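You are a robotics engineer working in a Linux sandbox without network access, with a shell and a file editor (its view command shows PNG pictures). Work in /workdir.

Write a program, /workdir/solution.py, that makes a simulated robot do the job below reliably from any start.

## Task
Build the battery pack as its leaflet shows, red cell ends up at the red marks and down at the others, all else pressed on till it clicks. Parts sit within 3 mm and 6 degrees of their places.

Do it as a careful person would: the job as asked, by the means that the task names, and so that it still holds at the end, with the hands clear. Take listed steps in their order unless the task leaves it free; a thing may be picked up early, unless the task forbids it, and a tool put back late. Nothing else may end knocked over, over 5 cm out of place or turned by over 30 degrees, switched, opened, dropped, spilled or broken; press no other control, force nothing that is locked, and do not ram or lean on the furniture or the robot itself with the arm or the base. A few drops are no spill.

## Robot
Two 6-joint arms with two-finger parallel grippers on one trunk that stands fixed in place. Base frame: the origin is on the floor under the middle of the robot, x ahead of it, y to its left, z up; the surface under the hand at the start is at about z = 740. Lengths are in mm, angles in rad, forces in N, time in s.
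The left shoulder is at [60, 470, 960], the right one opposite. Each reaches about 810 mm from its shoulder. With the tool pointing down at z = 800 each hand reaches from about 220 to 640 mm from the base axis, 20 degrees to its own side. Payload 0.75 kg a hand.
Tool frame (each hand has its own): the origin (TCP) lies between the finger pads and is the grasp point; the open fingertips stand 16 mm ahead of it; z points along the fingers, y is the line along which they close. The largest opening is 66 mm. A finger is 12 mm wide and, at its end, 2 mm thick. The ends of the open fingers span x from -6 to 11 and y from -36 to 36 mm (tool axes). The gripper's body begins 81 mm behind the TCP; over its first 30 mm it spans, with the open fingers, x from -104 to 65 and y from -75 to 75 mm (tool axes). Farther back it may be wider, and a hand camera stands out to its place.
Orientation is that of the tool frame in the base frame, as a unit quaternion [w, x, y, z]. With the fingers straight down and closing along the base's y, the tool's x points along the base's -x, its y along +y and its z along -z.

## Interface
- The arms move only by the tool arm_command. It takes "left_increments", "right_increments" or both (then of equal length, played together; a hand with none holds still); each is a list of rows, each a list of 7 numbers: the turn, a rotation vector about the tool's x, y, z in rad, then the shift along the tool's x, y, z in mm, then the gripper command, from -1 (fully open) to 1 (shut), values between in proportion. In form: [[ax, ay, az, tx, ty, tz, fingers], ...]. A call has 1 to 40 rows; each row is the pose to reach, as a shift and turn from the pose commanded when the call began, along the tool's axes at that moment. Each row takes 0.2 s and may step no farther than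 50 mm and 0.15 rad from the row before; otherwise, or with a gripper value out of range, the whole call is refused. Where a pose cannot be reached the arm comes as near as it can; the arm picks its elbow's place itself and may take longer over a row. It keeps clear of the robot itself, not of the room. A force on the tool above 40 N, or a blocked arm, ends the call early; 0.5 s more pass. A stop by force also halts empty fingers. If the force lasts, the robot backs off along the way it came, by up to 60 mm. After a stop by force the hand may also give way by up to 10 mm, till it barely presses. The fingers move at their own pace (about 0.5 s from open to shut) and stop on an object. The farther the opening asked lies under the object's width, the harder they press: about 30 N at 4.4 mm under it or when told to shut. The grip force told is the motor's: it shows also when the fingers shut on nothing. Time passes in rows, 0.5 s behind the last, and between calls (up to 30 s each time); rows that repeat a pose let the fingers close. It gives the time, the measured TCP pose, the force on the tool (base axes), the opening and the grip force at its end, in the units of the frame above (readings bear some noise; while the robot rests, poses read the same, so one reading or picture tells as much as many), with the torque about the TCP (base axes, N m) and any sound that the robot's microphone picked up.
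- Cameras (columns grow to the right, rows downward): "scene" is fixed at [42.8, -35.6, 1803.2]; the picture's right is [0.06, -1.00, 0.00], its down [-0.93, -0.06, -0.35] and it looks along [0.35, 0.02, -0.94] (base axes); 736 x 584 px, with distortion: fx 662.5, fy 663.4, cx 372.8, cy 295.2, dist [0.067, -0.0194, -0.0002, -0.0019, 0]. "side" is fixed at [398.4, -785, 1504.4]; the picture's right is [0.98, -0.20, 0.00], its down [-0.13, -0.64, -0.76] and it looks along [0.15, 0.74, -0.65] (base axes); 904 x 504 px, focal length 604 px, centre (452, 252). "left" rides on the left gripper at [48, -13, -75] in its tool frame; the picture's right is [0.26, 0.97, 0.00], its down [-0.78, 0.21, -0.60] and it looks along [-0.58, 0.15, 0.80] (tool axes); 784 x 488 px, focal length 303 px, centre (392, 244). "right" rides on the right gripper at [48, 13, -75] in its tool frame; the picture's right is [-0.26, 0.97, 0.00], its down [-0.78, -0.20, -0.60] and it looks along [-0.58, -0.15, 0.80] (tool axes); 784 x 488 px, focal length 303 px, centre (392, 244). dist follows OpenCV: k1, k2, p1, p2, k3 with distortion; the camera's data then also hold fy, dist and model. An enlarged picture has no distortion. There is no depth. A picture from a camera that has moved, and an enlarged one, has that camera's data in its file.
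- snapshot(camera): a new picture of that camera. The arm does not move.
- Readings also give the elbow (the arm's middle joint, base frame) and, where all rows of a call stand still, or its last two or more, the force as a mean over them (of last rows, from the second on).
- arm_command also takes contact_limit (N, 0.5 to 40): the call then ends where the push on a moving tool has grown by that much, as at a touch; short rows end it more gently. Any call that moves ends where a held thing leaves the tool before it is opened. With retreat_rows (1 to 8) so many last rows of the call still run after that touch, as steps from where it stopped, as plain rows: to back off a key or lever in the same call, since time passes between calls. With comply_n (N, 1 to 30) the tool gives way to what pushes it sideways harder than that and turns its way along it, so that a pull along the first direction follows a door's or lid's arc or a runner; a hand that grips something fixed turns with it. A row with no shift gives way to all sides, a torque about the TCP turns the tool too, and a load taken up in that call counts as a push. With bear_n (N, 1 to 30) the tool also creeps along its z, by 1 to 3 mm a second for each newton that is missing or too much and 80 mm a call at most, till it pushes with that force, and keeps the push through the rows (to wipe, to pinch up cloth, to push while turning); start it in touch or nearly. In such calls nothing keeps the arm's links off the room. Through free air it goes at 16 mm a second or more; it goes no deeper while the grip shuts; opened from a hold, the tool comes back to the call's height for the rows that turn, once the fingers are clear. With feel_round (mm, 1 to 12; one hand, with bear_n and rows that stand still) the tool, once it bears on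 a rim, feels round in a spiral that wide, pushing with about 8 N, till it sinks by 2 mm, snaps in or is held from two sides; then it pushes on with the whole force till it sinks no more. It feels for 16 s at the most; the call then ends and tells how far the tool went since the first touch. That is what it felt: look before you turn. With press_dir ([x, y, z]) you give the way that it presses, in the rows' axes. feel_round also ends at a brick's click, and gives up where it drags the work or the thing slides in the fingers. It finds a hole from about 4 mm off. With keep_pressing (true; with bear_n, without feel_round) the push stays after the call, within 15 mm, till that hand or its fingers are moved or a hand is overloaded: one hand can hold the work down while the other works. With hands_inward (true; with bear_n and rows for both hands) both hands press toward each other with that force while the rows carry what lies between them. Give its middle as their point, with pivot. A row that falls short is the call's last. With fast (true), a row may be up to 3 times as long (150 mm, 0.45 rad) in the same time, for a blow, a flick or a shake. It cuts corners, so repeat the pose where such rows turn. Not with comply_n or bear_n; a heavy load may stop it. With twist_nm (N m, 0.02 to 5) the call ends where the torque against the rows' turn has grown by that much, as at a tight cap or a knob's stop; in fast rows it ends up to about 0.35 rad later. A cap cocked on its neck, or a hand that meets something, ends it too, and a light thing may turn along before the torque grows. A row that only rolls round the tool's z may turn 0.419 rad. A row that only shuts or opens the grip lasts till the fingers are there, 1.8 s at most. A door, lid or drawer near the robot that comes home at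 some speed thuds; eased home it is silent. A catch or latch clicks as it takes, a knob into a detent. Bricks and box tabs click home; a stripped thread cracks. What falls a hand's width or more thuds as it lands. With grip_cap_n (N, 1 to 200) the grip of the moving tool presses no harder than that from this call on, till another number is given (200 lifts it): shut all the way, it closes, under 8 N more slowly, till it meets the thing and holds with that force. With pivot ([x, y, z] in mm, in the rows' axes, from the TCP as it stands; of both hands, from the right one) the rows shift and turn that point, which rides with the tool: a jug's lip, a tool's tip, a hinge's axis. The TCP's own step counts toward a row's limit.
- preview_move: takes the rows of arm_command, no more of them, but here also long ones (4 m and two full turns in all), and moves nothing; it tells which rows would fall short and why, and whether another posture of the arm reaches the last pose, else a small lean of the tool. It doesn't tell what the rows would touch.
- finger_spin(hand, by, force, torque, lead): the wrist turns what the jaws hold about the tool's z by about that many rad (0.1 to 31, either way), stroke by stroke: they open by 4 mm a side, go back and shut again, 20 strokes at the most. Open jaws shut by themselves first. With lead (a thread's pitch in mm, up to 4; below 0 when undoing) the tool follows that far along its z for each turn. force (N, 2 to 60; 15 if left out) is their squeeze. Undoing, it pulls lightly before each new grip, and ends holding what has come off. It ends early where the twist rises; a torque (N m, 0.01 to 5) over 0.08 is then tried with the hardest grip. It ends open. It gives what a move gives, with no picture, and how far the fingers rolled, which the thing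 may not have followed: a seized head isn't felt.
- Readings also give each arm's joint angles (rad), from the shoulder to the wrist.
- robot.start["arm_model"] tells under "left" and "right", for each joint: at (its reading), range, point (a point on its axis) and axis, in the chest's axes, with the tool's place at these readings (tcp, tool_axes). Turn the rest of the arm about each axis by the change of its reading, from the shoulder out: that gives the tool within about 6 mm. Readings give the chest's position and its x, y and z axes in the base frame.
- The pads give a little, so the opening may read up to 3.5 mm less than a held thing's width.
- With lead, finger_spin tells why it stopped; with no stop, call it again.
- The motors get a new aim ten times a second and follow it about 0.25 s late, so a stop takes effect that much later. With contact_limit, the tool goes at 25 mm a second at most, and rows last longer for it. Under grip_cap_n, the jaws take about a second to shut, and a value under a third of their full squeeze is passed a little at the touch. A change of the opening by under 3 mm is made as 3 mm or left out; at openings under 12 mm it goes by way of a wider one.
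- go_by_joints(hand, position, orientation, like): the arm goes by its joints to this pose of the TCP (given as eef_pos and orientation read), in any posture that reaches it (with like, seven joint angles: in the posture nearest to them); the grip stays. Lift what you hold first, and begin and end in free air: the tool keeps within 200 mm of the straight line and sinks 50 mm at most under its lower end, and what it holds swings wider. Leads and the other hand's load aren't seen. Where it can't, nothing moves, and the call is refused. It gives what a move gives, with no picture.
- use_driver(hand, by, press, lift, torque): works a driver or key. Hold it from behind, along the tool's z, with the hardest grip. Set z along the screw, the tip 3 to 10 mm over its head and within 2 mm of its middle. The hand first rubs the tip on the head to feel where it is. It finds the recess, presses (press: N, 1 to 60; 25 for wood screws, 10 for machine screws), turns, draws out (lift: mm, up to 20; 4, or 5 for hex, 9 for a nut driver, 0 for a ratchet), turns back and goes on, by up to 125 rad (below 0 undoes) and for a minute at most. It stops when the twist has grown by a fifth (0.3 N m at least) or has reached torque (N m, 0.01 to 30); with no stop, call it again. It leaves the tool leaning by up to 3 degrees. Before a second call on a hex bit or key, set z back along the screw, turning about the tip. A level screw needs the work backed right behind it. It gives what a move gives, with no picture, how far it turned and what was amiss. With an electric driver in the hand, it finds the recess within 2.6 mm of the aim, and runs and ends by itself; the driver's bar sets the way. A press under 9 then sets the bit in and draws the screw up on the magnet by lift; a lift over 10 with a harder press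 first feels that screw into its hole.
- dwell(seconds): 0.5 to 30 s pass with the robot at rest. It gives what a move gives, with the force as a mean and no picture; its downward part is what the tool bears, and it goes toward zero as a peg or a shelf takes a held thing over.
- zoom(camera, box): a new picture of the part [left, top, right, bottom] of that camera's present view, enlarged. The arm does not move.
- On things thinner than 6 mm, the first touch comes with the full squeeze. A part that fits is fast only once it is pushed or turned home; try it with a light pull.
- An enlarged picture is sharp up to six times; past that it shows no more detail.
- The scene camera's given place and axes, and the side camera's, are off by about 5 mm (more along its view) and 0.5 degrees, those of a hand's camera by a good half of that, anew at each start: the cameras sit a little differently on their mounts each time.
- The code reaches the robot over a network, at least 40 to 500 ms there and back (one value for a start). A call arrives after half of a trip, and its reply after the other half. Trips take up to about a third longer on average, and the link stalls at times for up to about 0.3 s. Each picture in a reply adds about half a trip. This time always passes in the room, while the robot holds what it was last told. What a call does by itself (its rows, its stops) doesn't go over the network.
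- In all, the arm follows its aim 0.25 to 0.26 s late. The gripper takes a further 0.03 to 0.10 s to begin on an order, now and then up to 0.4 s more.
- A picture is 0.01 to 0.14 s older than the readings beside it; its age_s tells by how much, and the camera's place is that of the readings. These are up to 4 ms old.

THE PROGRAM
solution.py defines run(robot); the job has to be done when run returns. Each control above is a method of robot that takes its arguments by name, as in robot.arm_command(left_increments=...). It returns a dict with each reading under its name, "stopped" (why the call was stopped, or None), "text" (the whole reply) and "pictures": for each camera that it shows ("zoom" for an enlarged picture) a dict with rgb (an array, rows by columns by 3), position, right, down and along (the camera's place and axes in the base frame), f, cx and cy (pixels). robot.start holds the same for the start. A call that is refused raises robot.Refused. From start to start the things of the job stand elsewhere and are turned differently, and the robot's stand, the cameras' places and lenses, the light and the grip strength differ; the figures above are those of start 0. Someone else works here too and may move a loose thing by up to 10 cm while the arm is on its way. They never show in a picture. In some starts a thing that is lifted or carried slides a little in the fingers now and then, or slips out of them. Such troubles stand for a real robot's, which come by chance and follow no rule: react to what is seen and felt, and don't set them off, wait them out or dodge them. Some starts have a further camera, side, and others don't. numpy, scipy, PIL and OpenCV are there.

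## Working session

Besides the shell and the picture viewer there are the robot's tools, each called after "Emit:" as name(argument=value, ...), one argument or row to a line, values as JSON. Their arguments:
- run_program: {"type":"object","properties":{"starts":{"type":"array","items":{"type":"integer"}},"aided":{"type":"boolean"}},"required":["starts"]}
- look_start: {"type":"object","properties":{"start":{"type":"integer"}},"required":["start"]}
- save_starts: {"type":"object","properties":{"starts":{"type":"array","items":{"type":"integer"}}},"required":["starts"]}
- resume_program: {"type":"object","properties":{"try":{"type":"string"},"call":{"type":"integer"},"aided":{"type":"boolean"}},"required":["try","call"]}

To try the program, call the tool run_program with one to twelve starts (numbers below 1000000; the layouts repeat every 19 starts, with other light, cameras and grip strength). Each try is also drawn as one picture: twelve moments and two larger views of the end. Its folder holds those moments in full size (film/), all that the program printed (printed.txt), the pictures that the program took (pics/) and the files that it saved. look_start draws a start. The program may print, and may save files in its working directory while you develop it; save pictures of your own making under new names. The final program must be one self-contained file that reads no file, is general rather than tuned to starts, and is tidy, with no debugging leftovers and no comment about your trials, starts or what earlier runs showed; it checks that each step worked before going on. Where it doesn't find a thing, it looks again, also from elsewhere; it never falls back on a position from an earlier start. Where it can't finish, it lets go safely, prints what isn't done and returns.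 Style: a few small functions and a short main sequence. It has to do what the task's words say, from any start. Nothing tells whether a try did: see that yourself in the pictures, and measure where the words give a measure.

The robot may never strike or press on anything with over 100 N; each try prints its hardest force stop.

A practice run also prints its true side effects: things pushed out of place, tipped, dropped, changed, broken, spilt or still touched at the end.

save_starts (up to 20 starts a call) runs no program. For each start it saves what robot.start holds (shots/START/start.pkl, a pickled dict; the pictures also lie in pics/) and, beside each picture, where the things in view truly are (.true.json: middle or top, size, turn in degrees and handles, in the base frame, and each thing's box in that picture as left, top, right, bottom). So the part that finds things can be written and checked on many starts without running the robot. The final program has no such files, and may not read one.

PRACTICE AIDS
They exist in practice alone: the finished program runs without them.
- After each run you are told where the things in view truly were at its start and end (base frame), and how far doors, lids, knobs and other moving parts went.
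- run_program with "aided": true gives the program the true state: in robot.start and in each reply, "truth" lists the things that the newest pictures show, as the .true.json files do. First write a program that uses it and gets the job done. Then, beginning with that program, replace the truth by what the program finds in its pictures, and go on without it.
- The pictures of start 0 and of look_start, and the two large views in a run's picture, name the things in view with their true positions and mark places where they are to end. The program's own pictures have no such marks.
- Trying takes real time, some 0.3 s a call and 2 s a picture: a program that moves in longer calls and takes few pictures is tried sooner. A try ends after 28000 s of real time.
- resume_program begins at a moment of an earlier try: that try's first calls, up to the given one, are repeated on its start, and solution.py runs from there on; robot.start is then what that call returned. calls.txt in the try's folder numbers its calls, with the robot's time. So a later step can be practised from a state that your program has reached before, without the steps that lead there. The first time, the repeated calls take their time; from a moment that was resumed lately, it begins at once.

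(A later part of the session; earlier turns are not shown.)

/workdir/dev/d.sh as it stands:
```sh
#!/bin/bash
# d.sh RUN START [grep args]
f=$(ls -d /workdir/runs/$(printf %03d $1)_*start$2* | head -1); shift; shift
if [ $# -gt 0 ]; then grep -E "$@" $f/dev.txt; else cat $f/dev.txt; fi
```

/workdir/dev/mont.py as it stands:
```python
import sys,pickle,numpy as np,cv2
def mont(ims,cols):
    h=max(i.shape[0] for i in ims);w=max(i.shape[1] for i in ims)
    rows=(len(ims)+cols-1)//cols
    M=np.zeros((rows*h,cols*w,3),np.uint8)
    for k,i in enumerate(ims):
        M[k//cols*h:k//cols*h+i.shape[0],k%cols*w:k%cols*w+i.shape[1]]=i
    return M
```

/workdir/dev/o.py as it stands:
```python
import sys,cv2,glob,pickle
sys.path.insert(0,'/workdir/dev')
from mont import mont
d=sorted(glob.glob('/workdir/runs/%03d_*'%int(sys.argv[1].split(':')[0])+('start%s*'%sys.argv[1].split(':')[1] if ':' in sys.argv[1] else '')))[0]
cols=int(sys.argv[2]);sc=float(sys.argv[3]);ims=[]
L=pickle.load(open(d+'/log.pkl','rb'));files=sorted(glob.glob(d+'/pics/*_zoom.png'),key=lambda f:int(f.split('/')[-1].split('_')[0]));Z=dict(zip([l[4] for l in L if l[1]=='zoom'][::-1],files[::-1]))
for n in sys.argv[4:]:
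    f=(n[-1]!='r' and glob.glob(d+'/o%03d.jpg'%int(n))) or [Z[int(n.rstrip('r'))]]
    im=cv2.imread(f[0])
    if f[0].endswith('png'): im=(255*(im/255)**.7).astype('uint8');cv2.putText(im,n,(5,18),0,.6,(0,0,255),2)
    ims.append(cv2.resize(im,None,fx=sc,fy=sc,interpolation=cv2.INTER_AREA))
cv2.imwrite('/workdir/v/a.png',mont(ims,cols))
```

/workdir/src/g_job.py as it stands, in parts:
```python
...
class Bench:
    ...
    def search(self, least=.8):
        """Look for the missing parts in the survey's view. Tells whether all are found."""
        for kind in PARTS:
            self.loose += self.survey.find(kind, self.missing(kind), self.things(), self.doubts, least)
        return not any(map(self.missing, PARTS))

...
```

Emit:
run_program(
  starts=[42,83,69,73,74,75,91,101],
)

```text
start 42: the program ran to its end; ended at 1693 s after 1344 calls; force stops 0; side effects: none; picture: runs/034_start42/film.png
truly, at the start (base frame, mm): battery cell middle [556.0, 234.0, 783.0], turned -90.0 degrees; battery cell middle [556.0, 90.0, 783.0], turned -90.0 degrees; battery cell middle [496.0, 138.0, 783.0], turned -90.0 degrees; battery cell middle [496.0, 282.0, 783.0], turned -90.0 degrees; battery cell middle [556.0, 138.0, 783.0], turned -90.0 degrees; battery cell middle [520.0, 190.0, 783.0], turned -99.0 degrees; battery cell middle [556.0, 186.0, 783.0], turned -90.0 degrees; battery cell middle [396.0, 111.0, 783.0], turned -160.0 degrees; battery cell middle [556.0, 282.0, 783.0], turned -90.0 degrees; battery cell middle [459.0, 207.0, 783.0], turned -36.0 degrees; protection board middle [466.0, -220.0, 767.0], turned -90.0 degrees; blade fuse middle [614.0, 24.0, 756.0], turned 88.0 degrees; terminal block middle [433.0, -55.0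, 765.0], turned -140.0 degrees; charge gauge middle [429.0, 19.0, 759.0], turned 40.0 degrees; battery lid middle [544.0, -290.0, 781.0], turned -76.0 degrees; release button middle [338.0, -310.0, 758.0], turned -121.0 degrees
truly, at the end (base frame, mm): battery cell middle [529.0, 12.0, 787.0], turned -79.0 degrees; battery cell middle [507.0, -8.0, 787.0], turned -171.0 degrees; battery cell middle [506.0, -29.0, 787.0], turned -179.0 degrees; battery cell middle [506.0, -50.0, 787.0], turned 8.0 degrees; battery cell middle [505.0, -71.0, 787.0], turned -78.0 degrees; battery cell middle [527.0, -29.0, 787.0], turned -53.0 degrees; battery cell middle [527.0, -50.0, 787.0], turned -36.0 degrees; battery cell middle [508.0, 13.0, 787.0], turned -166.0 degrees; battery cell middle [528.0, -9.0, 787.0], turned -45.0 degrees; battery cell middle [526.0, -72.0, 787.0], turned 2.0 degrees; protection board middle [517.0, -29.0, 827.0], turned -92.0 degrees; blade fuse middle [518.0, 5.0, 835.0], turned -93.0 degrees; terminal block middle [517.0, -30.0, 839.0], turned -92.0 degrees; charge gauge middle [516.0, -64.0, 839.0], turned -92.0 degrees; battery lid middle [517.0, -29.0, 825.0], turned -93.0 degrees; release button middle [514.0, -83.0, 853.0], turned -93.0 degrees
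setback: the left arm was stopped on its way
setback: the fuse is not in the fingers

start 83: the program ran to its end; ended at 1566 s after 1331 calls; force stops 0; side effects: none; picture: runs/034_start83/film.png
truly, at the start (base frame, mm): battery cell middle [609.0, 176.0, 783.0], turned -105.0 degrees; battery cell middle [556.0, 40.0, 783.0], turned -90.0 degrees; battery cell middle [449.0, 67.0, 783.0], turned -149.0 degrees; battery cell middle [496.0, 232.0, 783.0], turned -90.0 degrees; battery cell middle [580.0, 74.0, 783.0], turned 168.0 degrees; battery cell middle [521.0, 154.0, 783.0], turned -95.0 degrees; battery cell middle [556.0, 136.0, 783.0], turned -90.0 degrees; battery cell middle [486.0, 17.0, 783.0], turned -57.0 degrees; battery cell middle [556.0, 232.0, 783.0], turned -90.0 degrees; battery cell middle [453.0, 169.0, 783.0], turned 176.0 degrees; protection board middle [466.0, -270.0, 767.0], turned -90.0 degrees; blade fuse middle [600.0, 230.0, 756.0], turned 52.0 degrees; terminal block middle [398.0, -35.0, 765.0], turned -95.0 degrees; charge gauge middle [454.0, 104.0, 759.0], turned -72.0 degrees; battery lid middle [573.0, -273.0, 781.0], turned -74.0 degrees; release button middle [367.0, -83.0, 758.0], turned -138.0 degrees
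truly, at the end (base frame, mm): battery cell middle [502.0, -79.0, 787.0], turned -96.0 degrees; battery cell middle [523.0, -100.0, 787.0], turned -72.0 degrees; battery cell middle [522.0, -37.0, 787.0], turned -146.0 degrees; battery cell middle [501.0, -58.0, 787.0], turned -142.0 degrees; battery cell middle [523.0, -121.0, 787.0], turned 123.0 degrees; battery cell middle [523.0, -79.0, 787.0], turned -55.0 degrees; battery cell middle [502.0, -100.0, 787.0], turned -155.0 degrees; battery cell middle [501.0, -37.0, 787.0], turned -88.0 degrees; battery cell middle [523.0, -58.0, 787.0], turned -164.0 degrees; battery cell middle [502.0, -121.0, 787.0], turned 69.0 degrees; protection board middle [512.0, -79.0, 827.0], turned -89.0 degrees; blade fuse middle [512.0, -45.0, 835.0], turned 91.0 degrees; terminal block middle [512.0, -79.0, 839.0], turned -89.0 degrees; charge gauge middle [512.0, -113.0, 839.0], turned -90.0 degrees; battery lid middle [512.0, -79.0, 825.0], turned -90.0 degrees; release button middle [512.0, -25.0, 853.0], turned -90.0 degrees

start 69: the program ran to its end; ended at 1733 s after 1212 calls; force stops 0; side effects: none; picture: runs/034_start69/film.png
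truly, at the start (base frame, mm): battery cell middle [612.0, 217.0, 783.0], turned -18.0 degrees; battery cell middle [556.0, 90.0, 783.0], turned -90.0 degrees; battery cell middle [463.0, 149.0, 783.0], turned 34.0 degrees; battery cell middle [496.0, 282.0, 783.0], turned -90.0 degrees; battery cell middle [595.0, 116.0, 783.0], turned 28.0 degrees; battery cell middle [465.0, 199.0, 783.0], turned -16.0 degrees; battery cell middle [556.0, 186.0, 783.0], turned -90.0 degrees; battery cell middle [428.0, 89.0, 783.0], turned -177.0 degrees; battery cell middle [556.0, 282.0, 783.0], turned -90.0 degrees; battery cell middle [496.0, 234.0, 783.0], turned -90.0 degrees; protection board middle [466.0, -220.0, 767.0], turned -90.0 degrees; blade fuse middle [322.0, -62.0, 756.0], turned -90.0 degrees; terminal block middle [313.0, 26.0, 765.0], turned 151.0 degrees; charge gauge middle [615.0, 286.0, 759.0], turned 18.0 degrees; battery lid middle [540.0, -305.0, 781.0], turned 86.0 degrees; release button middle [444.0, -59.0, 758.0], turned -160.0 degrees
truly, at the end (base frame, mm): battery cell middle [499.0, -70.0, 787.0], turned -103.0 degrees; battery cell middle [499.0, -49.0, 787.0], turned -124.0 degrees; battery cell middle [520.0, -28.0, 787.0], turned 84.0 degrees; battery cell middle [499.0, -7.0, 787.0], turned -52.0 degrees; battery cell middle [520.0, -70.0, 787.0], turned -48.0 degrees; battery cell middle [499.0, -28.0, 787.0], turned 73.0 degrees; battery cell middle [520.0, -49.0, 787.0], turned 177.0 degrees; battery cell middle [499.0, 14.0, 787.0], turned -139.0 degrees; battery cell middle [520.0, -7.0, 787.0], turned -44.0 degrees; battery cell middle [521.0, 14.0, 787.0], turned 146.0 degrees; protection board middle [510.0, -28.0,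 827.0], turned -91.0 degrees; blade fuse middle [510.0, 6.0, 835.0], turned 90.0 degrees; terminal block middle [510.0, -28.0, 839.0], turned 89.0 degrees; charge gauge middle [510.0, -62.0, 839.0], turned -91.0 degrees; battery lid middle [510.0, -28.0, 825.0], turned -92.0 degrees; release button middle [508.0, -82.0, 853.0], turned -93.0 degrees

start 73: the program ran to its end; ended at 1341 s after 1148 calls; force stops 0; side effects: none; picture: runs/034_start73/film.png
truly, at the start (base frame, mm): battery cell middle [585.0, 236.0, 783.0], turned 125.0 degrees; battery cell middle [556.0, 90.0, 783.0], turned -90.0 degrees; battery cell middle [455.0, 121.0, 783.0], turned -69.0 degrees; battery cell middle [496.0, 282.0, 783.0], turned -90.0 degrees; battery cell middle [556.0, 138.0, 783.0], turned -90.0 degrees; battery cell middle [496.0, 186.0, 783.0], turned -90.0 degrees; battery cell middle [556.0, 186.0, 783.0], turned -90.0 degrees; battery cell middle [384.0, 52.0, 783.0], turned 10.0 degrees; battery cell middle [556.0, 282.0, 783.0], turned -90.0 degrees; battery cell middle [429.0, 217.0, 783.0], turned 167.0 degrees; protection board middle [466.0, -220.0, 767.0], turned -90.0 degrees; blade fuse middle [404.0, -103.0, 756.0], turned 28.0 degrees; terminal block middle [450.0, -98.0, 765.0], turned 89.0 degrees; charge gauge middle [317.0, 43.0, 759.0], turned 83.0 degrees; battery lid middle [594.0, -255.0, 781.0], turned 81.0 degrees; release button middle [303.0, 120.0, 758.0], turned 164.0 degrees
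truly, at the end (base frame, mm): battery cell middle [503.0, -31.0, 787.0], turned 52.0 degrees; battery cell middle [524.0, -52.0, 787.0], turned -39.0 degrees; battery cell middle [524.0, -31.0, 787.0], turned -123.0 degrees; battery cell middle [503.0, -10.0, 787.0], turned 12.0 degrees; battery cell middle [525.0, -73.0, 787.0], turned -176.0 degrees; battery cell middle [523.0, 11.0, 787.0], turned 150.0 degrees; battery cell middle [504.0, -52.0, 787.0], turned -33.0 degrees; battery cell middle [503.0, 11.0, 787.0], turned 13.0 degrees; battery cell middle [524.0, -10.0, 787.0], turned -170.0 degrees; battery cell middle [504.0, -73.0, 787.0], turned 86.0 degrees; protection board middle [514.0, -31.0, 827.0], turned -89.0 degrees; blade fuse middle [513.0, 3.0, 835.0], turned 92.0 degrees; terminal block middle [514.0, -31.0, 839.0], turned 92.0 degrees; charge gauge middle [514.0, -65.0, 839.0], turned -90.0 degrees; battery lid middle [514.0, -31.0, 825.0], turned -91.0 degrees; release button middle [513.0, -85.0, 853.0], turned -91.0 degrees

start 74: the program ran to its end; ended at 1599 s after 1342 calls; force stops 0; side effects: none; picture: runs/034_start74/film.png
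truly, at the start (base frame, mm): battery cell middle [556.0, 234.0, 783.0], turned -90.0 degrees; battery cell middle [556.0, 90.0, 783.0], turned -90.0 degrees; battery cell middle [461.0, 168.0, 783.0], turned 98.0 degrees; battery cell middle [496.0, 282.0, 783.0], turned -90.0 degrees; battery cell middle [556.0, 138.0, 783.0], turned -90.0 degrees; battery cell middle [496.0, 186.0, 783.0], turned -90.0 degrees; battery cell middle [556.0, 186.0, 783.0], turned -90.0 degrees; battery cell middle [504.0, 58.0, 783.0], turned 171.0 degrees; battery cell middle [556.0, 282.0, 783.0], turned -90.0 degrees; battery cell middle [385.0, 234.0, 783.0], turned 131.0 degrees; protection board middle [466.0, -220.0, 767.0], turned -90.0 degrees; blade fuse middle [368.0, 183.0, 756.0], turned 23.0 degrees; terminal block middle [451.0, 88.0, 765.0], turned 129.0 degrees; charge gauge middle [574.0, 30.0, 759.0], turned 122.0 degrees; battery lid middle [572.0, -299.0, 781.0], turned -87.0 degrees; release button middle [422.0, -220.0, 758.0], turned 11.0 degrees
truly, at the end (base frame, mm): battery cell middle [499.0, -69.0, 787.0], turned -168.0 degrees; battery cell middle [520.0, -48.0, 787.0], turned -42.0 degrees; battery cell middle [500.0, -27.0, 787.0], turned -25.0 degrees; battery cell middle [499.0, -48.0, 787.0], turned 11.0 degrees; battery cell middle [520.0, -70.0, 787.0], turned -176.0 degrees; battery cell middle [522.0, 15.0, 787.0], turned -39.0 degrees; battery cell middle [522.0, -6.0, 787.0], turned -20.0 degrees; battery cell middle [521.0, -28.0, 787.0], turned 149.0 degrees; battery cell middle [501.0, -6.0, 787.0], turned -17.0 degrees; battery cell middle [502.0, 15.0, 787.0], turned 70.0 degrees; protection board middle [510.0, -27.0, 827.0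], turned -92.0 degrees; blade fuse middle [512.0, 7.0, 836.0], turned 88.0 degrees; terminal block middle [510.0, -27.0, 839.0], turned 88.0 degrees; charge gauge middle [509.0, -61.0, 838.0], turned -93.0 degrees; battery lid middle [510.0, -27.0, 825.0], turned -92.0 degrees; release button middle [509.0, -81.0, 853.0], turned -92.0 degrees
setback: the cell is not in the fingers
setback: the button is gone

start 75: the program ran to its end; ended at 1373 s after 1130 calls; force stops 0; side effects: none; picture: runs/034_start75/film.png
truly, at the start (base frame, mm): battery cell middle [598.0, 234.0, 783.0], turned 97.0 degrees; battery cell middle [556.0, 90.0, 783.0], turned -90.0 degrees; battery cell middle [496.0, 138.0, 783.0], turned -90.0 degrees; battery cell middle [496.0, 282.0, 783.0], turned -90.0 degrees; battery cell middle [595.0, 123.0, 783.0], turned 138.0 degrees; battery cell middle [496.0, 186.0, 783.0], turned -90.0 degrees; battery cell middle [556.0, 186.0, 783.0], turned -90.0 degrees; battery cell middle [424.0, 38.0, 783.0], turned 118.0 degrees; battery cell middle [556.0, 282.0, 783.0], turned -90.0 degrees; battery cell middle [432.0, 207.0, 783.0], turned -134.0 degrees; protection board middle [466.0, -220.0, 767.0], turned -90.0 degrees; blade fuse middle [366.0, -136.0, 756.0], turned -6.0 degrees; terminal block middle [329.0, 130.0, 765.0], turned 59.0 degrees; charge gauge middle [603.0, 170.0, 759.0], turned -87.0 degrees; battery lid middle [354.0, -54.0, 781.0], turned 150.0 degrees; release button middle [328.0, -146.0, 758.0], turned -108.0 degrees
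truly, at the end (base frame, mm): battery cell middle [502.0, -67.0, 787.0], turned 125.0 degrees; battery cell middle [523.0, -46.0, 787.0], turned -74.0 degrees; battery cell middle [502.0, -24.0, 787.0], turned -15.0 degrees; battery cell middle [502.0, -3.0, 787.0], turned 21.0 degrees; battery cell middle [523.0, -67.0, 787.0], turned 82.0 degrees; battery cell middle [523.0, 17.0, 787.0], turned -43.0 degrees; battery cell middle [502.0, -45.0, 787.0], turned -26.0 degrees; battery cell middle [503.0, 18.0, 787.0], turned 82.0 degrees; battery cell middle [523.0, -4.0, 787.0], turned -3.0 degrees; battery cell middle [523.0, -25.0, 787.0], turned -73.0 degrees; protection board middle [513.0, -24.0, 827.0], turned -90.0 degrees; blade fuse middle [513.0, 10.0, 835.0], turned 90.0 degrees; terminal block middle [513.0, -25.0, 839.0], turned 90.0 degrees; charge gauge middle [512.0, -58.0, 838.0], turned -92.0 degrees; battery lid middle [513.0, -24.0, 825.0], turned -91.0 degrees; release button middle [511.0, -78.0, 853.0], turned -91.0 degrees

start 91: the program ran to its end; ended at 1402 s after 1175 calls; force stops 0; side effects: none; picture: runs/034_start91/film.png
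truly, at the start (base frame, mm): battery cell middle [602.0, 259.0, 783.0], turned 87.0 degrees; battery cell middle [556.0, 90.0, 783.0], turned -90.0 degrees; battery cell middle [469.0, 153.0, 783.0], turned 114.0 degrees; battery cell middle [496.0, 282.0, 783.0], turned -90.0 degrees; battery cell middle [603.0, 157.0, 783.0], turned -52.0 degrees; battery cell middle [522.0, 189.0, 783.0], turned 170.0 degrees; battery cell middle [556.0, 186.0, 783.0], turned -90.0 degrees; battery cell middle [496.0, 90.0, 783.0], turned -90.0 degrees; battery cell middle [556.0, 282.0, 783.0], turned -90.0 degrees; battery cell middle [430.0, 221.0, 783.0], turned -160.0 degrees; protection board middle [466.0, -220.0, 767.0], turned -90.0 degrees; blade fuse middle [413.0, -234.0, 756.0], turned -30.0 degrees; terminal block middle [438.0, 309.0, 765.0], turned -12.0 degrees; charge gauge middle [592.0, 87.0, 759.0], turned 16.0 degrees; battery lid middle [362.0, 2.0, 781.0], turned 31.0 degrees; release button middle [311.0, -202.0, 758.0], turned -164.0 degrees
truly, at the end (base frame, mm): battery cell middle [499.0, -31.0, 787.0], turned -2.0 degrees; battery cell middle [520.0, -52.0, 787.0], turned -144.0 degrees; battery cell middle [520.0, 11.0, 787.0], turned 13.0 degrees; battery cell middle [521.0, -10.0, 787.0], turned -35.0 degrees; battery cell middle [499.0, -73.0, 787.0], turned -109.0 degrees; battery cell middle [500.0, 11.0, 787.0], turned 125.0 degrees; battery cell middle [499.0, -52.0, 787.0], turned -46.0 degrees; battery cell middle [520.0, -31.0, 787.0], turned -142.0 degrees; battery cell middle [499.0, -10.0, 787.0], turned -55.0 degrees; battery cell middle [520.0, -73.0, 787.0], turned 84.0 degrees; protection board middle [509.0, -31.0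, 827.0], turned -91.0 degrees; blade fuse middle [510.0, 3.0, 835.0], turned 90.0 degrees; terminal block middle [510.0, -31.0, 839.0], turned -91.0 degrees; charge gauge middle [509.0, -65.0, 839.0], turned -91.0 degrees; battery lid middle [509.0, -31.0, 825.0], turned -92.0 degrees; release button middle [511.0, 23.0, 853.0], turned -92.0 degrees
setback: the button is gone

start 101: the program ran to its end; ended at 2123 s after 1569 calls; force stops 0; side effects: none; picture: runs/034_start101/film.png
truly, at the start (base frame, mm): battery cell middle [655.0, 218.0, 749.0], turned 85.0 degrees; battery cell middle [556.0, 90.0, 783.0], turned -90.0 degrees; battery cell middle [496.0, 138.0, 783.0], turned -90.0 degrees; battery cell middle [496.0, 282.0, 783.0], turned -90.0 degrees; battery cell middle [670.0, 140.0, 749.0], turned 88.0 degrees; battery cell middle [462.0, 193.0, 783.0], turned -29.0 degrees; battery cell middle [556.0, 186.0, 783.0], turned -90.0 degrees; battery cell middle [463.0, 92.0, 783.0], turned -168.0 degrees; battery cell middle [556.0, 282.0, 783.0], turned -90.0 degrees; battery cell middle [496.0, 234.0, 783.0], turned -90.0 degrees; protection board middle [466.0, -220.0, 767.0], turned -90.0 degrees; blade fuse middle [614.0, 39.0, 756.0], turned -99.0 degrees; terminal block middle [320.0, 191.0, 765.0], turned 117.0 degrees; charge gauge middle [413.0, -3.0, 759.0], turned -62.0 degrees; battery lid middle [572.0, -300.0, 781.0], turned 104.0 degrees; release button middle [354.0, -241.0, 758.0], turned -12.0 degrees
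truly, at the end (base frame, mm): battery cell middle [505.0, -70.0, 787.0], turned -65.0 degrees; battery cell middle [526.0, -7.0, 787.0], turned -82.0 degrees; battery cell middle [526.0, -28.0, 787.0], turned -165.0 degrees; battery cell middle [505.0, -7.0, 787.0], turned 9.0 degrees; battery cell middle [527.0, -70.0, 787.0], turned 2.0 degrees; battery cell middle [506.0, 14.0, 787.0], turned -44.0 degrees; battery cell middle [526.0, -49.0, 787.0], turned -30.0 degrees; battery cell middle [526.0, 14.0, 787.0], turned 88.0 degrees; battery cell middle [505.0, -49.0, 787.0], turned -24.0 degrees; battery cell middle [506.0, -28.0, 787.0], turned -17.0 degrees; protection board middle [516.0, -28.0, 827.0], turned -90.0 degrees; blade fuse middle [515.0, 6.0, 836.0], turned 89.0 degrees; terminal block middle [516.0, -28.0, 839.0], turned -90.0 degrees; charge gauge middle [516.0, -62.0, 838.0], turned -91.0 degrees; battery lid middle [516.0, -28.0, 825.0], turned -91.0 degrees; release button middle [517.0, 26.0, 853.0], turned -91.0 degrees
setback: the cell is gone
setback: the button is not in its place
setback: the button is out of reach
setback: the button is out of reach
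setback: the button is out of reach
setback: the button is out of reach
setback: the button is out of reach
setback: the button is out of reach
setback: the button is out of reach
not done: button
```

```bash
cd /workdir; cd dev; bash d.sh 34 101 | awk '/BUILT 16/{f=1} f' | cut -c1-190 | head -36; echo; bash d.sh 34 42 | grep -B7 -A3 -E 'stopped|take SETBACK' | cut -c1-190 | head -50
```

```text
1348 1855s BUILT 16 button
1354 1867s   locate button q0.87 [ 340.8 -161.5  757.9] moved [-0.5 -2.1 -0.1  0.9 -0.6 -0.1] [1366]
1360 1875s    lower 5 [ 0.1 -0.  -0.1] [ -0.1   0.2 -27.9] [-0.2, -0.2, 3.0]
1367 1881s    lower 6 [ 0.4 -0.3 -0.4] [0.2 2.3 0.1] [-1.5, -2.8, 2.8]
1371 1889s TAKEN button right final 5.6 w 22.0 21.0 lean37 head-21 camdn tiltY-0 [ 341. -161.  758.] -> lean53 head89 camup tiltY0 [521. -73. 852.] tip [ 0.7 -0.   4.8]
1378 1898s   sight q0.75 part [ 4.2  0.1 -0.  -0.2  0.4  1.5] pack [-0.4  0.  -0.1  0.1 -1.1 -1. ] [1390, 1389]
1382 1906s    lower 4 [-0.2  0.8  0.8] [ -0.   -0.2 -16.7] [-2.4, -0.9, 1.0]
1384 1906s   sight q0.74 part [-5.1 -0.3 -0.4 -0.6 -0.7 -0.2] pack [ 0.  -0.2 -0.   0.   0.1  0.5] [1396, 1395]
1395 1920s    lower 11 [-0.6  0.   0.1] [-0.9 -1.4 -7.3] [-6.2, -5.2, 10.7]
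1397 1920s   sight q0.67 part [ 1.1 -0.3  0.   0.2  0.5 -0.1] pack [ 0.1  0.1  0.1  0.6  0.3 -0. ] [1409, 1408]
1408 1935s    press 11 F 33.4 miss [-1.   1.5 -0.4] [-1.2  1.8 -0.2]
1409 1936s    heard  thud
1414 1941s   sight q0.55 part [-0.6  0.7  0.9 -4.3  2.6 -5.6] pack [-0.1  0.   0.3  0.3  0.8 -0.2] [1426, 1425]
1421 1951s   sight q0.46 part [-0.4 -0.2  0.1  5.4  1.6 -5.4] pack [ 0.1 -1.3  0.   1.8  0.3  0.3] [1433, 1429, 1432]
1421 1951s inspect SETBACK the button is not in its place
1421 1951s confirm SETBACK the button is not in its place
1421 1951s insert SETBACK the button is not in its place
1421 1951s fit SETBACK the button is not in its place
1438 1963s STOCK holder [  0.    0.  -90.3] [525.  -19.3 751. ] bu[527 -71 847]
1441 1975s   locate button q0.72 [520.1 -58.6 847.5] moved [ 0.3 -0.3 -1.3 -7.1 12.7  0.1] [1453]
1444 1984s   locate button q0.75 [520.3 -54.6 847.5] moved [-0.1 -0.   0.1  0.2  4.  -0. ] [1456]
1444 1984s take SETBACK the button is out of reach
1444 1984s fit SETBACK the button is out of reach
1459 1992s STOCK holder [ -0.    0.  -90.3] [525.  -19.3 751. ] bu[520 -55 848]
1462 2005s   locate button q0.74 [520.3 -54.4 847.5] moved [-0.1 -0.1 -0.   0.   0.2 -0. ] [1474]
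1462 2005s take SETBACK the button is out of reach
1462 2005s fit SETBACK the button is out of reach
1477 2014s STOCK holder [  0.    0.  -90.3] [525.  -19.3 751. ] bu[520 -54 848]
1480 2026s   locate button q0.77 [520.1 -54.3 847.4] moved [-0.  -0.1 -0.  -0.1  0.1 -0.2] [1492]
1480 2026s take SETBACK the button is out of reach
1480 2026s fit SETBACK the button is out of reach
1495 2035s STOCK holder [ -0.   -0.  -90.3] [525.  -19.3 751. ] bu[520 -54 847]
1498 2047s   locate button q0.74 [520.3 -54.7 847.4] moved [-0.1 -0.1 -0.1  0.2 -0.4  0.1] [1510]
1498 2047s take SETBACK the button is out of reach
1498 2047s fit SETBACK the button is out of reach
1513 2056s STOCK holder [ -0.   -0.  -90.3] [525.  -19.3 751. ] bu[520 -55 847]

162 212s TAKEN cell left relay 5.1 w 18.4 17.0 lean22 head-54 camup tiltY-1 [556.  90. 784.] -> lean22 head-90 camup tiltY-0 [362.  44. 784.] tip [  0.    1.4 -17.5]
178 228s    lower 13 [ 0.9  0.3 -0.4] [-1.5  2.3 -2.2] [0.2, 0.0, 9.6]
182 234s LAID cell [363.6  41.4 783.6]
186 242s   locate fuse q0.72 [615.9  25.2 755.6] moved [ 0.6 -2.5  1.   2.6  0.5 -0.5] [186]
190 254s    lower 3 [0.5 0.3 0.4] [  1.1   2.1 -28.9] [-0.5, 0.4, 3.3]
198 261s    lower 7 [0.2 0.8 0.3] [-0.   0.4 -0.6] [-6.6, 7.7, 4.1]
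202 267s TAKEN fuse left relay 0.4 w 21.0 18.4 lean46 head-2 camdn tiltY0 [611.  25. 756.] -> lean46 head30 camdn tiltY0 [360. 211. 756.] tip [ 0.   0.2 11.9]
203 269s !! stopped go_by_joints stopped (left hand): the held thing left the tool; the commanded pose is now the measured one 
203 269s lay_down SETBACK the left arm was stopped on its way
203 269s clear_the_back SETBACK the left arm was stopped on its way
207 275s lay_down SETBACK the fuse is not in the fingers
207 275s put_away SETBACK the fuse is not in the fingers
229 282s STOCK holder [  0.   0. 120.] [386.4 -99.6 751. ] li[ 546 -289  775] bo[ 467 -219  765] ce[397 110 783] ce[496 137 784] ce[459 206 783] ce[556 138 784] ce[556 234 784] ce[520 190 78
```

```bash
wc -l /tmp/mc1.txt; grep -E 'inf|FAIL' /tmp/mc1.txt; awk '{for(i=1;i<=NF;i++) if($i ~ /\]$/){s=$(i+1); break}; if (s!="-inf" && s+0<1) print}' /tmp/mc1.txt
```

```text
257 /tmp/mc1.txt
2 0 butto [602.  52. 758.] -inf ([np.float64(5.1)], 'bare2.4', 'ground-inf')
9 13 gauge [582.  -8. 759.] -inf ([], 'bare2.4', 'ground-inf')
0 5 cell [589.  41. 761.] -0.1 
4 0 fuse [568. 110. 760.] 0.6 
15 13 gauge [560.  36. 759.] -1.4 
```

```bash
cd /workdir && python dev/o.py 34:101 3 .62 1395 1396 1408 1409 1425 1456; awk '$1>=1384 && $1<=1409' runs/034_start101/sink.txt
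```

```text
1385 [4.9 1.  1.2] [  0.3   1.3 -16.1] drop 3.0 R F [-0.8, -0.8, 1.8] 
1386 [0.2 0.6 0.2] [ -2.3   0.2 -14.7] drop 2.6  F [-5.3, -1.4, 1.9] 
1387 [ 0.1 -0.2 -0. ] [ 0.3  0.2 -9.8] drop 2.0  F [-1.6, -1.2, 2.7] 
1388 [ 0.2 -0.2 -0.2] [ 0.9  0.4 -9.4] drop 0.0  F [1.7, 0.4, 1.8] 
1389 [-0.1  0.2 -0.3] [ 0.1 -0.4 -9.8] drop 2.0  F [-0.7, -0.8, 2.9] 
1390 [-0.2  0.2 -0.4] [ 0.2 -0.5 -8.7] drop 2.0  F [0.8, -0.2, 3.4] 
1391 [-0.3  0.3 -0.4] [ 0.3 -0.7 -7.4] drop 0.0  F [-2.6, -1.9, 6.2] 
1392 [0. 0. 0.] [ 0.   0.  -7.3] drop 1.7  F [-6.4, -4.7, 6.7] 
1393 [0. 0. 0.] [ 0.   0.  -7.3] drop 2.0  F [-3.2, -4.2, 8.3] 
1394 [0. 0. 0.] [ 0.   0.  -7.4] drop 2.0  F [-3.4, -3.3, 9.4] 
1395 [0. 0. 0.] [ 0.   0.  -7.3] drop 2.0  F [-6.2, -5.2, 10.7] 
1408 press [-0.6  3.4  6.7]13 [-0.5  3.4  6.7]16 [-0.3  3.5  6.8]19 [-0.4  3.4  6.8]21 [-0.4  3.4  6.9]24 [-0.4  2.9  6.3]26 [-0.2  0.8  3.2]27 [0.  0.5 2.9]30 [-0.3  0.3  2.3]31 [-0.4 -0.1  1.6]33 [0. 0. 0.]9
```

View /workdir/v/a.png

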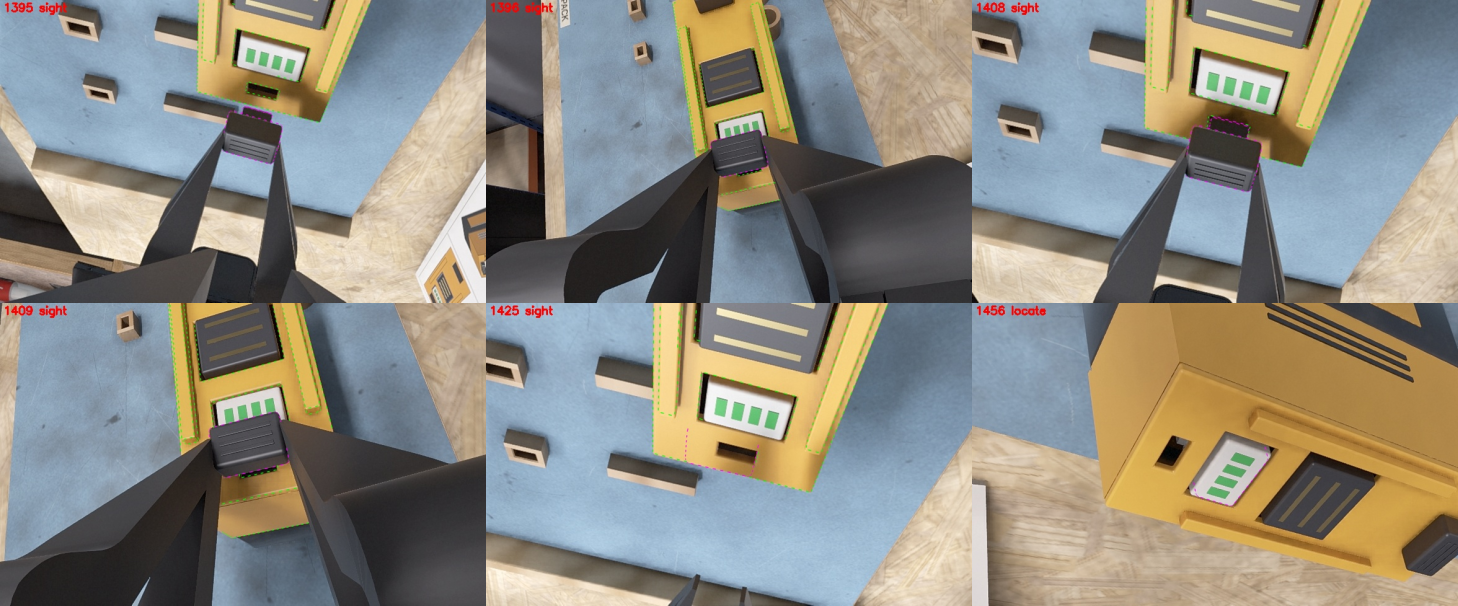

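```bash
cd /workdir/dev && cat > w5.py <<'E'
import glob,re,numpy as np,collections,sys
np.set_printoptions(suppress=True,precision=1,linewidth=200)
V=lambda s:np.array(list(map(float,s.replace(',',' ').split())))
R=collections.defaultdict(list)
for f in sorted(glob.glob('/workdir/runs/03[%s]_*/dev.txt'%(sys.argv[1] if len(sys.argv)>1 else '1-9'))):
    k=None;prev=[]
    for l in open(f):
        m=re.search(r'TAKEN (\w+).*-> (lean\d+ head-?\d+ cam\w+)',l)
        if m:k,how=m.groups()
        if ' press ' in l and any('sight' in p for p in prev[-2:]):
            snap=any('snap' in p for p in prev[-1:]);low=[p for p in prev if ' lower ' in p][-1];si=[p for p in prev if 'sight' in p][-1]
            a=re.findall(r'\[(.*?)\]',low);b=re.findall(r'\[(.*?)\]',si);miss=V(a[1])-V(b[0])[3:]+V(b[1])[3:];rot=V(a[0])-V(b[0])[:3]
            F=float(re.search(r'F ([\d.]+)',l).group(1));end=V(re.findall(r'\[(.*?)\]',l)[1])
            R[k].append((snap,miss,rot,F,f.split('/')[3][1:3]+':'+f.split('start')[1][:-8],how,V(a[1])[2],end,int(l.split()[0])))
        prev=prev[-6:]+[l]
for k,v in R.items():
    if k=='lid': continue
    ok=[r for r in v if r[0]];print(k,len(ok),'of',len(v))
    print('  h',np.sort([-r[1][2] for r in ok]).round(1));print('  |x|',np.sort([abs(r[1][0]) for r in ok])[-8:],'|y|',np.sort([abs(r[1][1]) for r in ok])[-8:],'F',np.percentile([r[3] for r in ok],[10,50,90,100]))
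    for r in v:
        if not r[0]: print('  FAIL',r[4],r[8],r[5],r[1],r[2],r[3],r[7])
E
python w5.py
```

```text
board 24 of 24
  h [1.  2.  2.  2.2 3.9 4.1 4.3 4.5 4.5 5.  5.1 5.2 5.3 5.3 5.3 5.3 5.3 5.4 5.5 5.7 5.9 6.8 6.9 6.9]
  |x| [0.6 0.7 1.  1.1 1.1 1.4 1.5 1.8] |y| [0.6 0.7 0.8 0.8 0.9 1.8 1.8 2.3] F [14.9 18.9 22.6 25.2]
fuse 21 of 22
  h [6.6 7.  7.1 7.1 7.2 7.2 7.3 7.3 7.3 7.3 7.4 7.5 7.5 7.6 7.6 7.7 7.7 7.8 7.8 7.8 8.3]
  |x| [0.5 0.6 0.7 0.7 0.9 1.2 1.2 1.5] |y| [0.1 0.1 0.1 0.2 0.2 0.2 0.2 0.2] F [19.5 21.4 22.7 23.4]
  FAIL 31:43 710 lean67 head2 camdn [ 0.1 -0.1 -7.2] [-0.7  0.8 -2.3] 30.2 [-0.3 -1.6  3.1]
terminal 22 of 22
  h [6.2 6.7 6.8 7.  7.  7.1 7.2 7.2 7.3 7.3 7.3 7.3 7.4 7.4 7.4 7.5 7.7 7.7 8.1 8.5 8.5 8.8]
  |x| [0.7 0.7 1.  1.2 1.3 1.3 1.8 1.8] |y| [0.2 0.3 0.3 0.4 0.4 0.4 0.5 0.7] F [16.7 18.5 22.4 26.1]
gauge 22 of 22
  h [5.6 6.8 6.8 6.9 6.9 6.9 7.  7.1 7.1 7.4 7.4 7.4 7.6 7.6 7.6 7.7 7.7 7.7 7.8 7.9 8.1 8.8]
  |x| [0.6 0.7 0.7 0.7 0.8 0.9 1.  1.9] |y| [0.4 0.4 0.4 0.5 0.5 0.5 0.5 1.3] F [14.4 17.6 20.7 22.2]
button 32 of 40
  h [2.8 3.3 4.1 4.4 4.6 4.9 5.1 5.2 5.5 5.5 5.9 6.  6.  6.  6.  6.  6.  6.1 6.1 6.1 6.2 6.2 6.2 6.3 6.4 6.4 6.5 6.5 6.6 6.8 6.9 7.3]
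  |x| [0.6 0.7 0.8 0.8 0.8 1.1 1.2 1.4] |y| [0.6 0.6 0.6 0.8 0.8 0.9 0.9 1.4] F [14.3 18.6 21.8 29.2]
  FAIL 31:43 1230 lean53 head89 camup [ 0.4  0.  -4.9] [1.4 0.3 0.2] 32.2 [-0.8 -0.3 -1.3]
  FAIL 31:51 979 lean52 head86 camdn [ 0.5  0.6 -5.1] [-0.3 -0.5  0.1] 33.5 [-0.4  0.6  3.1]
  FAIL 31:65 1212 lean50 head-91 camup [ 0.7 -0.1 -6.1] [-2.6 -0.3 -0.8] 32.8 [-0.9  0.2 -1.3]
  FAIL 32:68 1223 lean62 head87 camdn [ 1.3 -0.  -6.7] [-3.5 -0.3  1.8] 32.7 [-0.6  0.3 -0.7]
  FAIL 33:71 1331 lean45 head91 camup [ 0.7 -1.3 -5. ] [-4.8 -1.  -1.8] 32.0 [-0.9 -1.2 -1.3]
  FAIL 34:101 1408 lean53 head89 camup [-0.5 -1.6 -7.2] [-1.7  0.3  0.1] 33.4 [-1.2  1.8 -0.2]
  FAIL 34:42 1234 lean52 head-91 camup [ 0.7 -0.2 -6.4] [-0.9  0.3 -0.2] 32.4 [-0.5 -0.1 -2.2]
  FAIL 34:75 1085 lean60 head88 camdn [ 1.1 -0.2 -6.2] [ 2.3 -0.5  1.4] 31.7 [-1.1  3.6  2.9]
```

```bash
cd /workdir/dev && for a in "31 43 1230" "31 51 979" "31 65 1212" "32 68 1223" "33 71 1331" "34 42 1234" "34 75 1085"; do set -- $a; echo "== $a"; bash d.sh $1 $2 | grep 'TAKEN button' | awk -v n=$3 '$1<n{l=$0} END{print l}' | cut -c1-175 | sed 's/.*final//' ; grep -E "^$3 press" ../runs/0$1_start$2/sink.txt | cut -c1-330;  bash d.sh $1 $2 | awk -v n=$3 '$1>=n' | grep -E 'inspect|heard|press|BUILT|SETBACK' | awk '{print} /BUILT|SETBACK/{exit}' | cut -c1-110; done
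```

```text
== 31 43 1230
 5.6 w 22.0 20.7 lean37 head120 camdn tiltY-0 [ 386. -169.  758.] -> lean53 head89 camup tiltY-0 [ 507. -134.  852.] tip [-0.4  0.   4.7]
1230 press [-0.8  0.   1.2]3 [-0.5  0.   0.1]6 [-0.4 -0.1 -0.2]10 [-0.3 -0.1 -0.3]12 [-0.2 -0.5 -0.4]14 [-0.1 -0.5 -0.5]17 [-0.1 -0.5 -0.6]19 [-0.1 -0.4 -0.7]21 [ 0.  -0.4 -0.8]23 [ 0.  -0.4 -0.9]25 [ 0.   0.1 -0.8]27 [ 0.   0.1 -1. ]30 [ 0.   0.1 -1.1]32 [0. 0. 0.]5
1230 1449s    press 14 F 32.2 miss [0.7 0.2 0.3] [-0.8 -0.3 -1.3]
1236 1455s   inspect [ 0.3  0.3 -0.6] [-0.3 -0.2  1.4]
1255 1476s    heard  snap
1256 1477s    press 6 F 14.9 miss [ 0.6  0.7 -0.6] [ 0.1  0.4 -5.3]
1263 1484s   inspect [-0.3 -2.7  0.4] [0.1 0.1 0.7]
1263 1484s BUILT 17 button
== 31 51 979
 3.7 w 22.0 20.7 lean38 head-4 camup tiltY-0 [ 506. -289.  758.] -> lean52 head86 camdn tiltY-0 [512.  30. 852.] tip [-1.7 -0.   6.2]
979 press [-0.8  0.3  5.3]2 [0.1 0.8 3.8]6 [0.4 0.7 3.5]9 [0.4 0.7 3.4]11 [0.5 0.7 3.4]14 [0.3 0.6 3.2]16 [0.3 0.6 2.9]18 [0.2 0.6 2.3]21 [0.  0.5 1.8]23 [0.1 0.6 1.1]25 [0.1 0.6 0.6]26 [ 0.1  0.4 -0.3]29 [-0.1  0.3 -0.7]30 [-0.2  0.3 -1.2]34 [0. 0. 0.]5
979 1349s    press 15 F 33.5 miss [-1.4 -0.2 -0.3] [-0.4  0.6  3.1]
985 1355s   inspect [-0.3  1.6  2.5] [-0.  -0.   1.5]
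1009 1385s    heard  snap
1010 1386s    press 9 F 22.0 miss [-0.1  0.1 -0.2] [ 0.1  0.7 -4.9]
1017 1394s   inspect [-0.2  1.3  1.5] [0.  0.2 0.3]
1017 1394s BUILT 16 button
== 31 65 1212
 5.5 w 22.0 20.8 lean40 head-30 camdn tiltY-0 [399. -77. 758.] -> lean50 head-91 camup tiltY-0 [514.  70. 852.] tip [-0.6 -0.   4.6]
1212 press [-1.6  0.9  0.6]2 [-1.1  0.6  0.2]8 [-0.9  0.5  0.1]10 [-0.7  0.5  0. ]12 [-0.4  0.5 -0.1]16 [-0.3  0.4 -0.2]16 [-0.2  0.4 -0.3]19 [-0.2  0.4 -0.3]21 [-0.3  0.4 -0.3]23 [-0.3  0.3 -0.3]25 [-0.4  0.3 -0.3]28 [-0.4  0.4 -0.4]30 [-0.4  0.4 -0.4]33 [0. 0. 0.]7
1212 1667s    press 14 F 32.8 miss [-1.9 -0.7 -1.1] [-0.9  0.2 -1.3]
1227 1689s   inspect [-0.9  7.4 -0.4] [-0.7 -0.4  1.2]
1246 1714s    heard  snap
1247 1715s    press 7 F 17.7 miss [ 0.1  0.1 -0.5] [-0.2  0.1 -6.1]
1254 1723s   inspect [-0.  -2.5 -0.1] [ 0.1 -0.1  0.4]
1254 1723s BUILT 16 button
== 32 68 1223
 5.3 w 22.0 20.8 lean28 head173 camup tiltY-0 [ 347. -263.  758.] -> lean62 head87 camdn tiltY0 [508. -83. 852.] tip [-1.6 -0.   5. ]
1223 press [-1.2 -0.2  2.9]4 [-0.7 -0.1  1.4]5 [-0.4  0.   0.6]8 [0.  0.  0.3]11 [ 0.4 -0.1  0.1]14 [0.5 0.  0. ]15 [ 0.5  0.  -0.2]18 [ 0.4 -0.1 -0.4]18 [ 0.4 -0.1 -0.4]20 [ 0.2  0.  -0.4]23 [ 0.2  0.  -0.4]26 [ 0.1 -0.1 -0.6]28 [ 0.1 -0.1 -0.7]30 [ 0.  -0.1 -0.8]33 [0. 0. 0.]6
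1223 1599s    press 15 F 32.7 miss [-5.3 -0.2  1. ] [-0.6  0.3 -0.7]
1229 1604s   inspect [-0.2 -2.   0.2] [ 0.4 -0.1  1.4]
1248 1629s    heard  snap
1249 1630s    press 7 F 18.2 miss [ 0.1  0.4 -0.4] [-0.7  0.1 -6.7]
1256 1638s   inspect [-0.5  1.1 -0.3] [-0.2  0.1  0.3]
1256 1638s BUILT 17 button
== 33 71 1331
 4.8 w 22.0 20.7 lean44 head-17 camdn tiltY-0 [ 406. -157.  758.] -> lean45 head91 camup tiltY0 [525.  28. 852.] tip [ 0.6 -0.   5.8]
1331 press [-1.8 -0.6  1.5]6 [-1.3 -0.3  1.2]10 [-1.2 -0.2  1.1]12 [-1.   0.   1.1]15 [-0.7  0.2  1. ]19 [-0.8  0.   0.6]22 [-0.5 -0.1  0.6]23 [-0.3 -0.3  0. ]26 [-0.3 -0.3 -0.1]28 [-0.2 -0.3 -0.1]32 [0. 0. 0.]6
1331 1909s    press 11 F 32.0 miss [-4.2 -0.4 -1.6] [-0.9 -1.2 -1.3]
1337 1917s   inspect [ 0.  -1.  -0.4] [0.2 0.1 1.4]
1355 1944s    heard  snap
1356 1945s    press 8 F 22.8 miss [ 0.5 -0.1 -0.2] [-0.3 -0.1 -8. ]
1363 1953s   inspect [-0.4 -3.3  0.3] [ 0.4 -0.1  0.7]
1363 1953s BUILT 16 button
== 34 42 1234
 5.3 w 22.0 21.1 lean38 head20 camdn tiltY-0 [333. -11. 758.] -> lean52 head-91 camup tiltY-0 [519.  25. 852.] tip [ 1.5 -0.   3.8]
1234 press [-0.7  0.5  2.1]3 [-0.1  0.3  0.5]6 [0.3 0.2 0.1]11 [ 0.3 -0.1 -0.1]13 [ 0.3 -0.1 -0.1]15 [ 0.3 -0.1 -0.2]16 [ 0.4 -0.1 -0.3]19 [ 0.4 -0.1 -0.4]21 [ 0.3  0.  -0.4]23 [ 0.3  0.  -0.5]25 [ 0.3  0.1 -0.6]28 [ 0.3  0.1 -0.6]31 [ 0.3  0.2 -0.7]32 [0. 0. 0.]6
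1234 1553s    press 14 F 32.4 miss [ 0.7 -0.2 -0.8] [-0.5 -0.1 -2.2]
1247 1569s   inspect [0.1 1.3 0.8] [-0.1 -0.4  1.4]
1266 1593s    heard  snap
1267 1594s    press 7 F 15.1 miss [ 0.7 -0.5  0.1] [-0.6 -0.4 -6.9]
1275 1602s   inspect [-0.1 -2.6  0.8] [ 0.2 -0.1  0.5]
1275 1602s BUILT 16 button
== 34 75 1085
 5.2 w 22.0 20.8 lean31 head-107 camup tiltY-1 [ 329. -148.  758.] -> lean60 head88 camdn tiltY-0 [510. -79. 852.] tip [-0.9 -0.   7. ]
1085 press [-1.9  3.9  8.9]6 [-1.8  3.8  8.9]9 [-1.7  3.8  8.8]12 [-1.5  3.8  8.7]14 [-1.3  3.8  8.5]16 [-1.3  3.6  8.2]18 [-1.2  3.5  8. ]21 [-1.1  3.   7.9]22 [-1.   2.6  6.7]25 [-0.9  2.5  6.4]26 [-0.3  2.3  6. ]30 [-0.2 -0.3 -0.2]26 [-0.1 -0.3 -0.3]30 [-0.1 -0.3 -0.4]32 [0. 0. 0.]6
1085 1323s    press 15 F 31.7 miss [ 1.2 -0.3  1.2] [-1.1  3.6  2.9]
1091 1328s   inspect [ 0.5 -1.9  1.1] [ 0.  -0.   1.4]
1111 1352s    heard  snap
1112 1353s    press 7 F 16.9 miss [-0.4  0.4 -0.1] [-0.8 -0.  -6.2]
1120 1362s   inspect [-1.   2.1  0.1] [-0.2 -0.1  0.5]
1120 1362s BUILT 17 button
```

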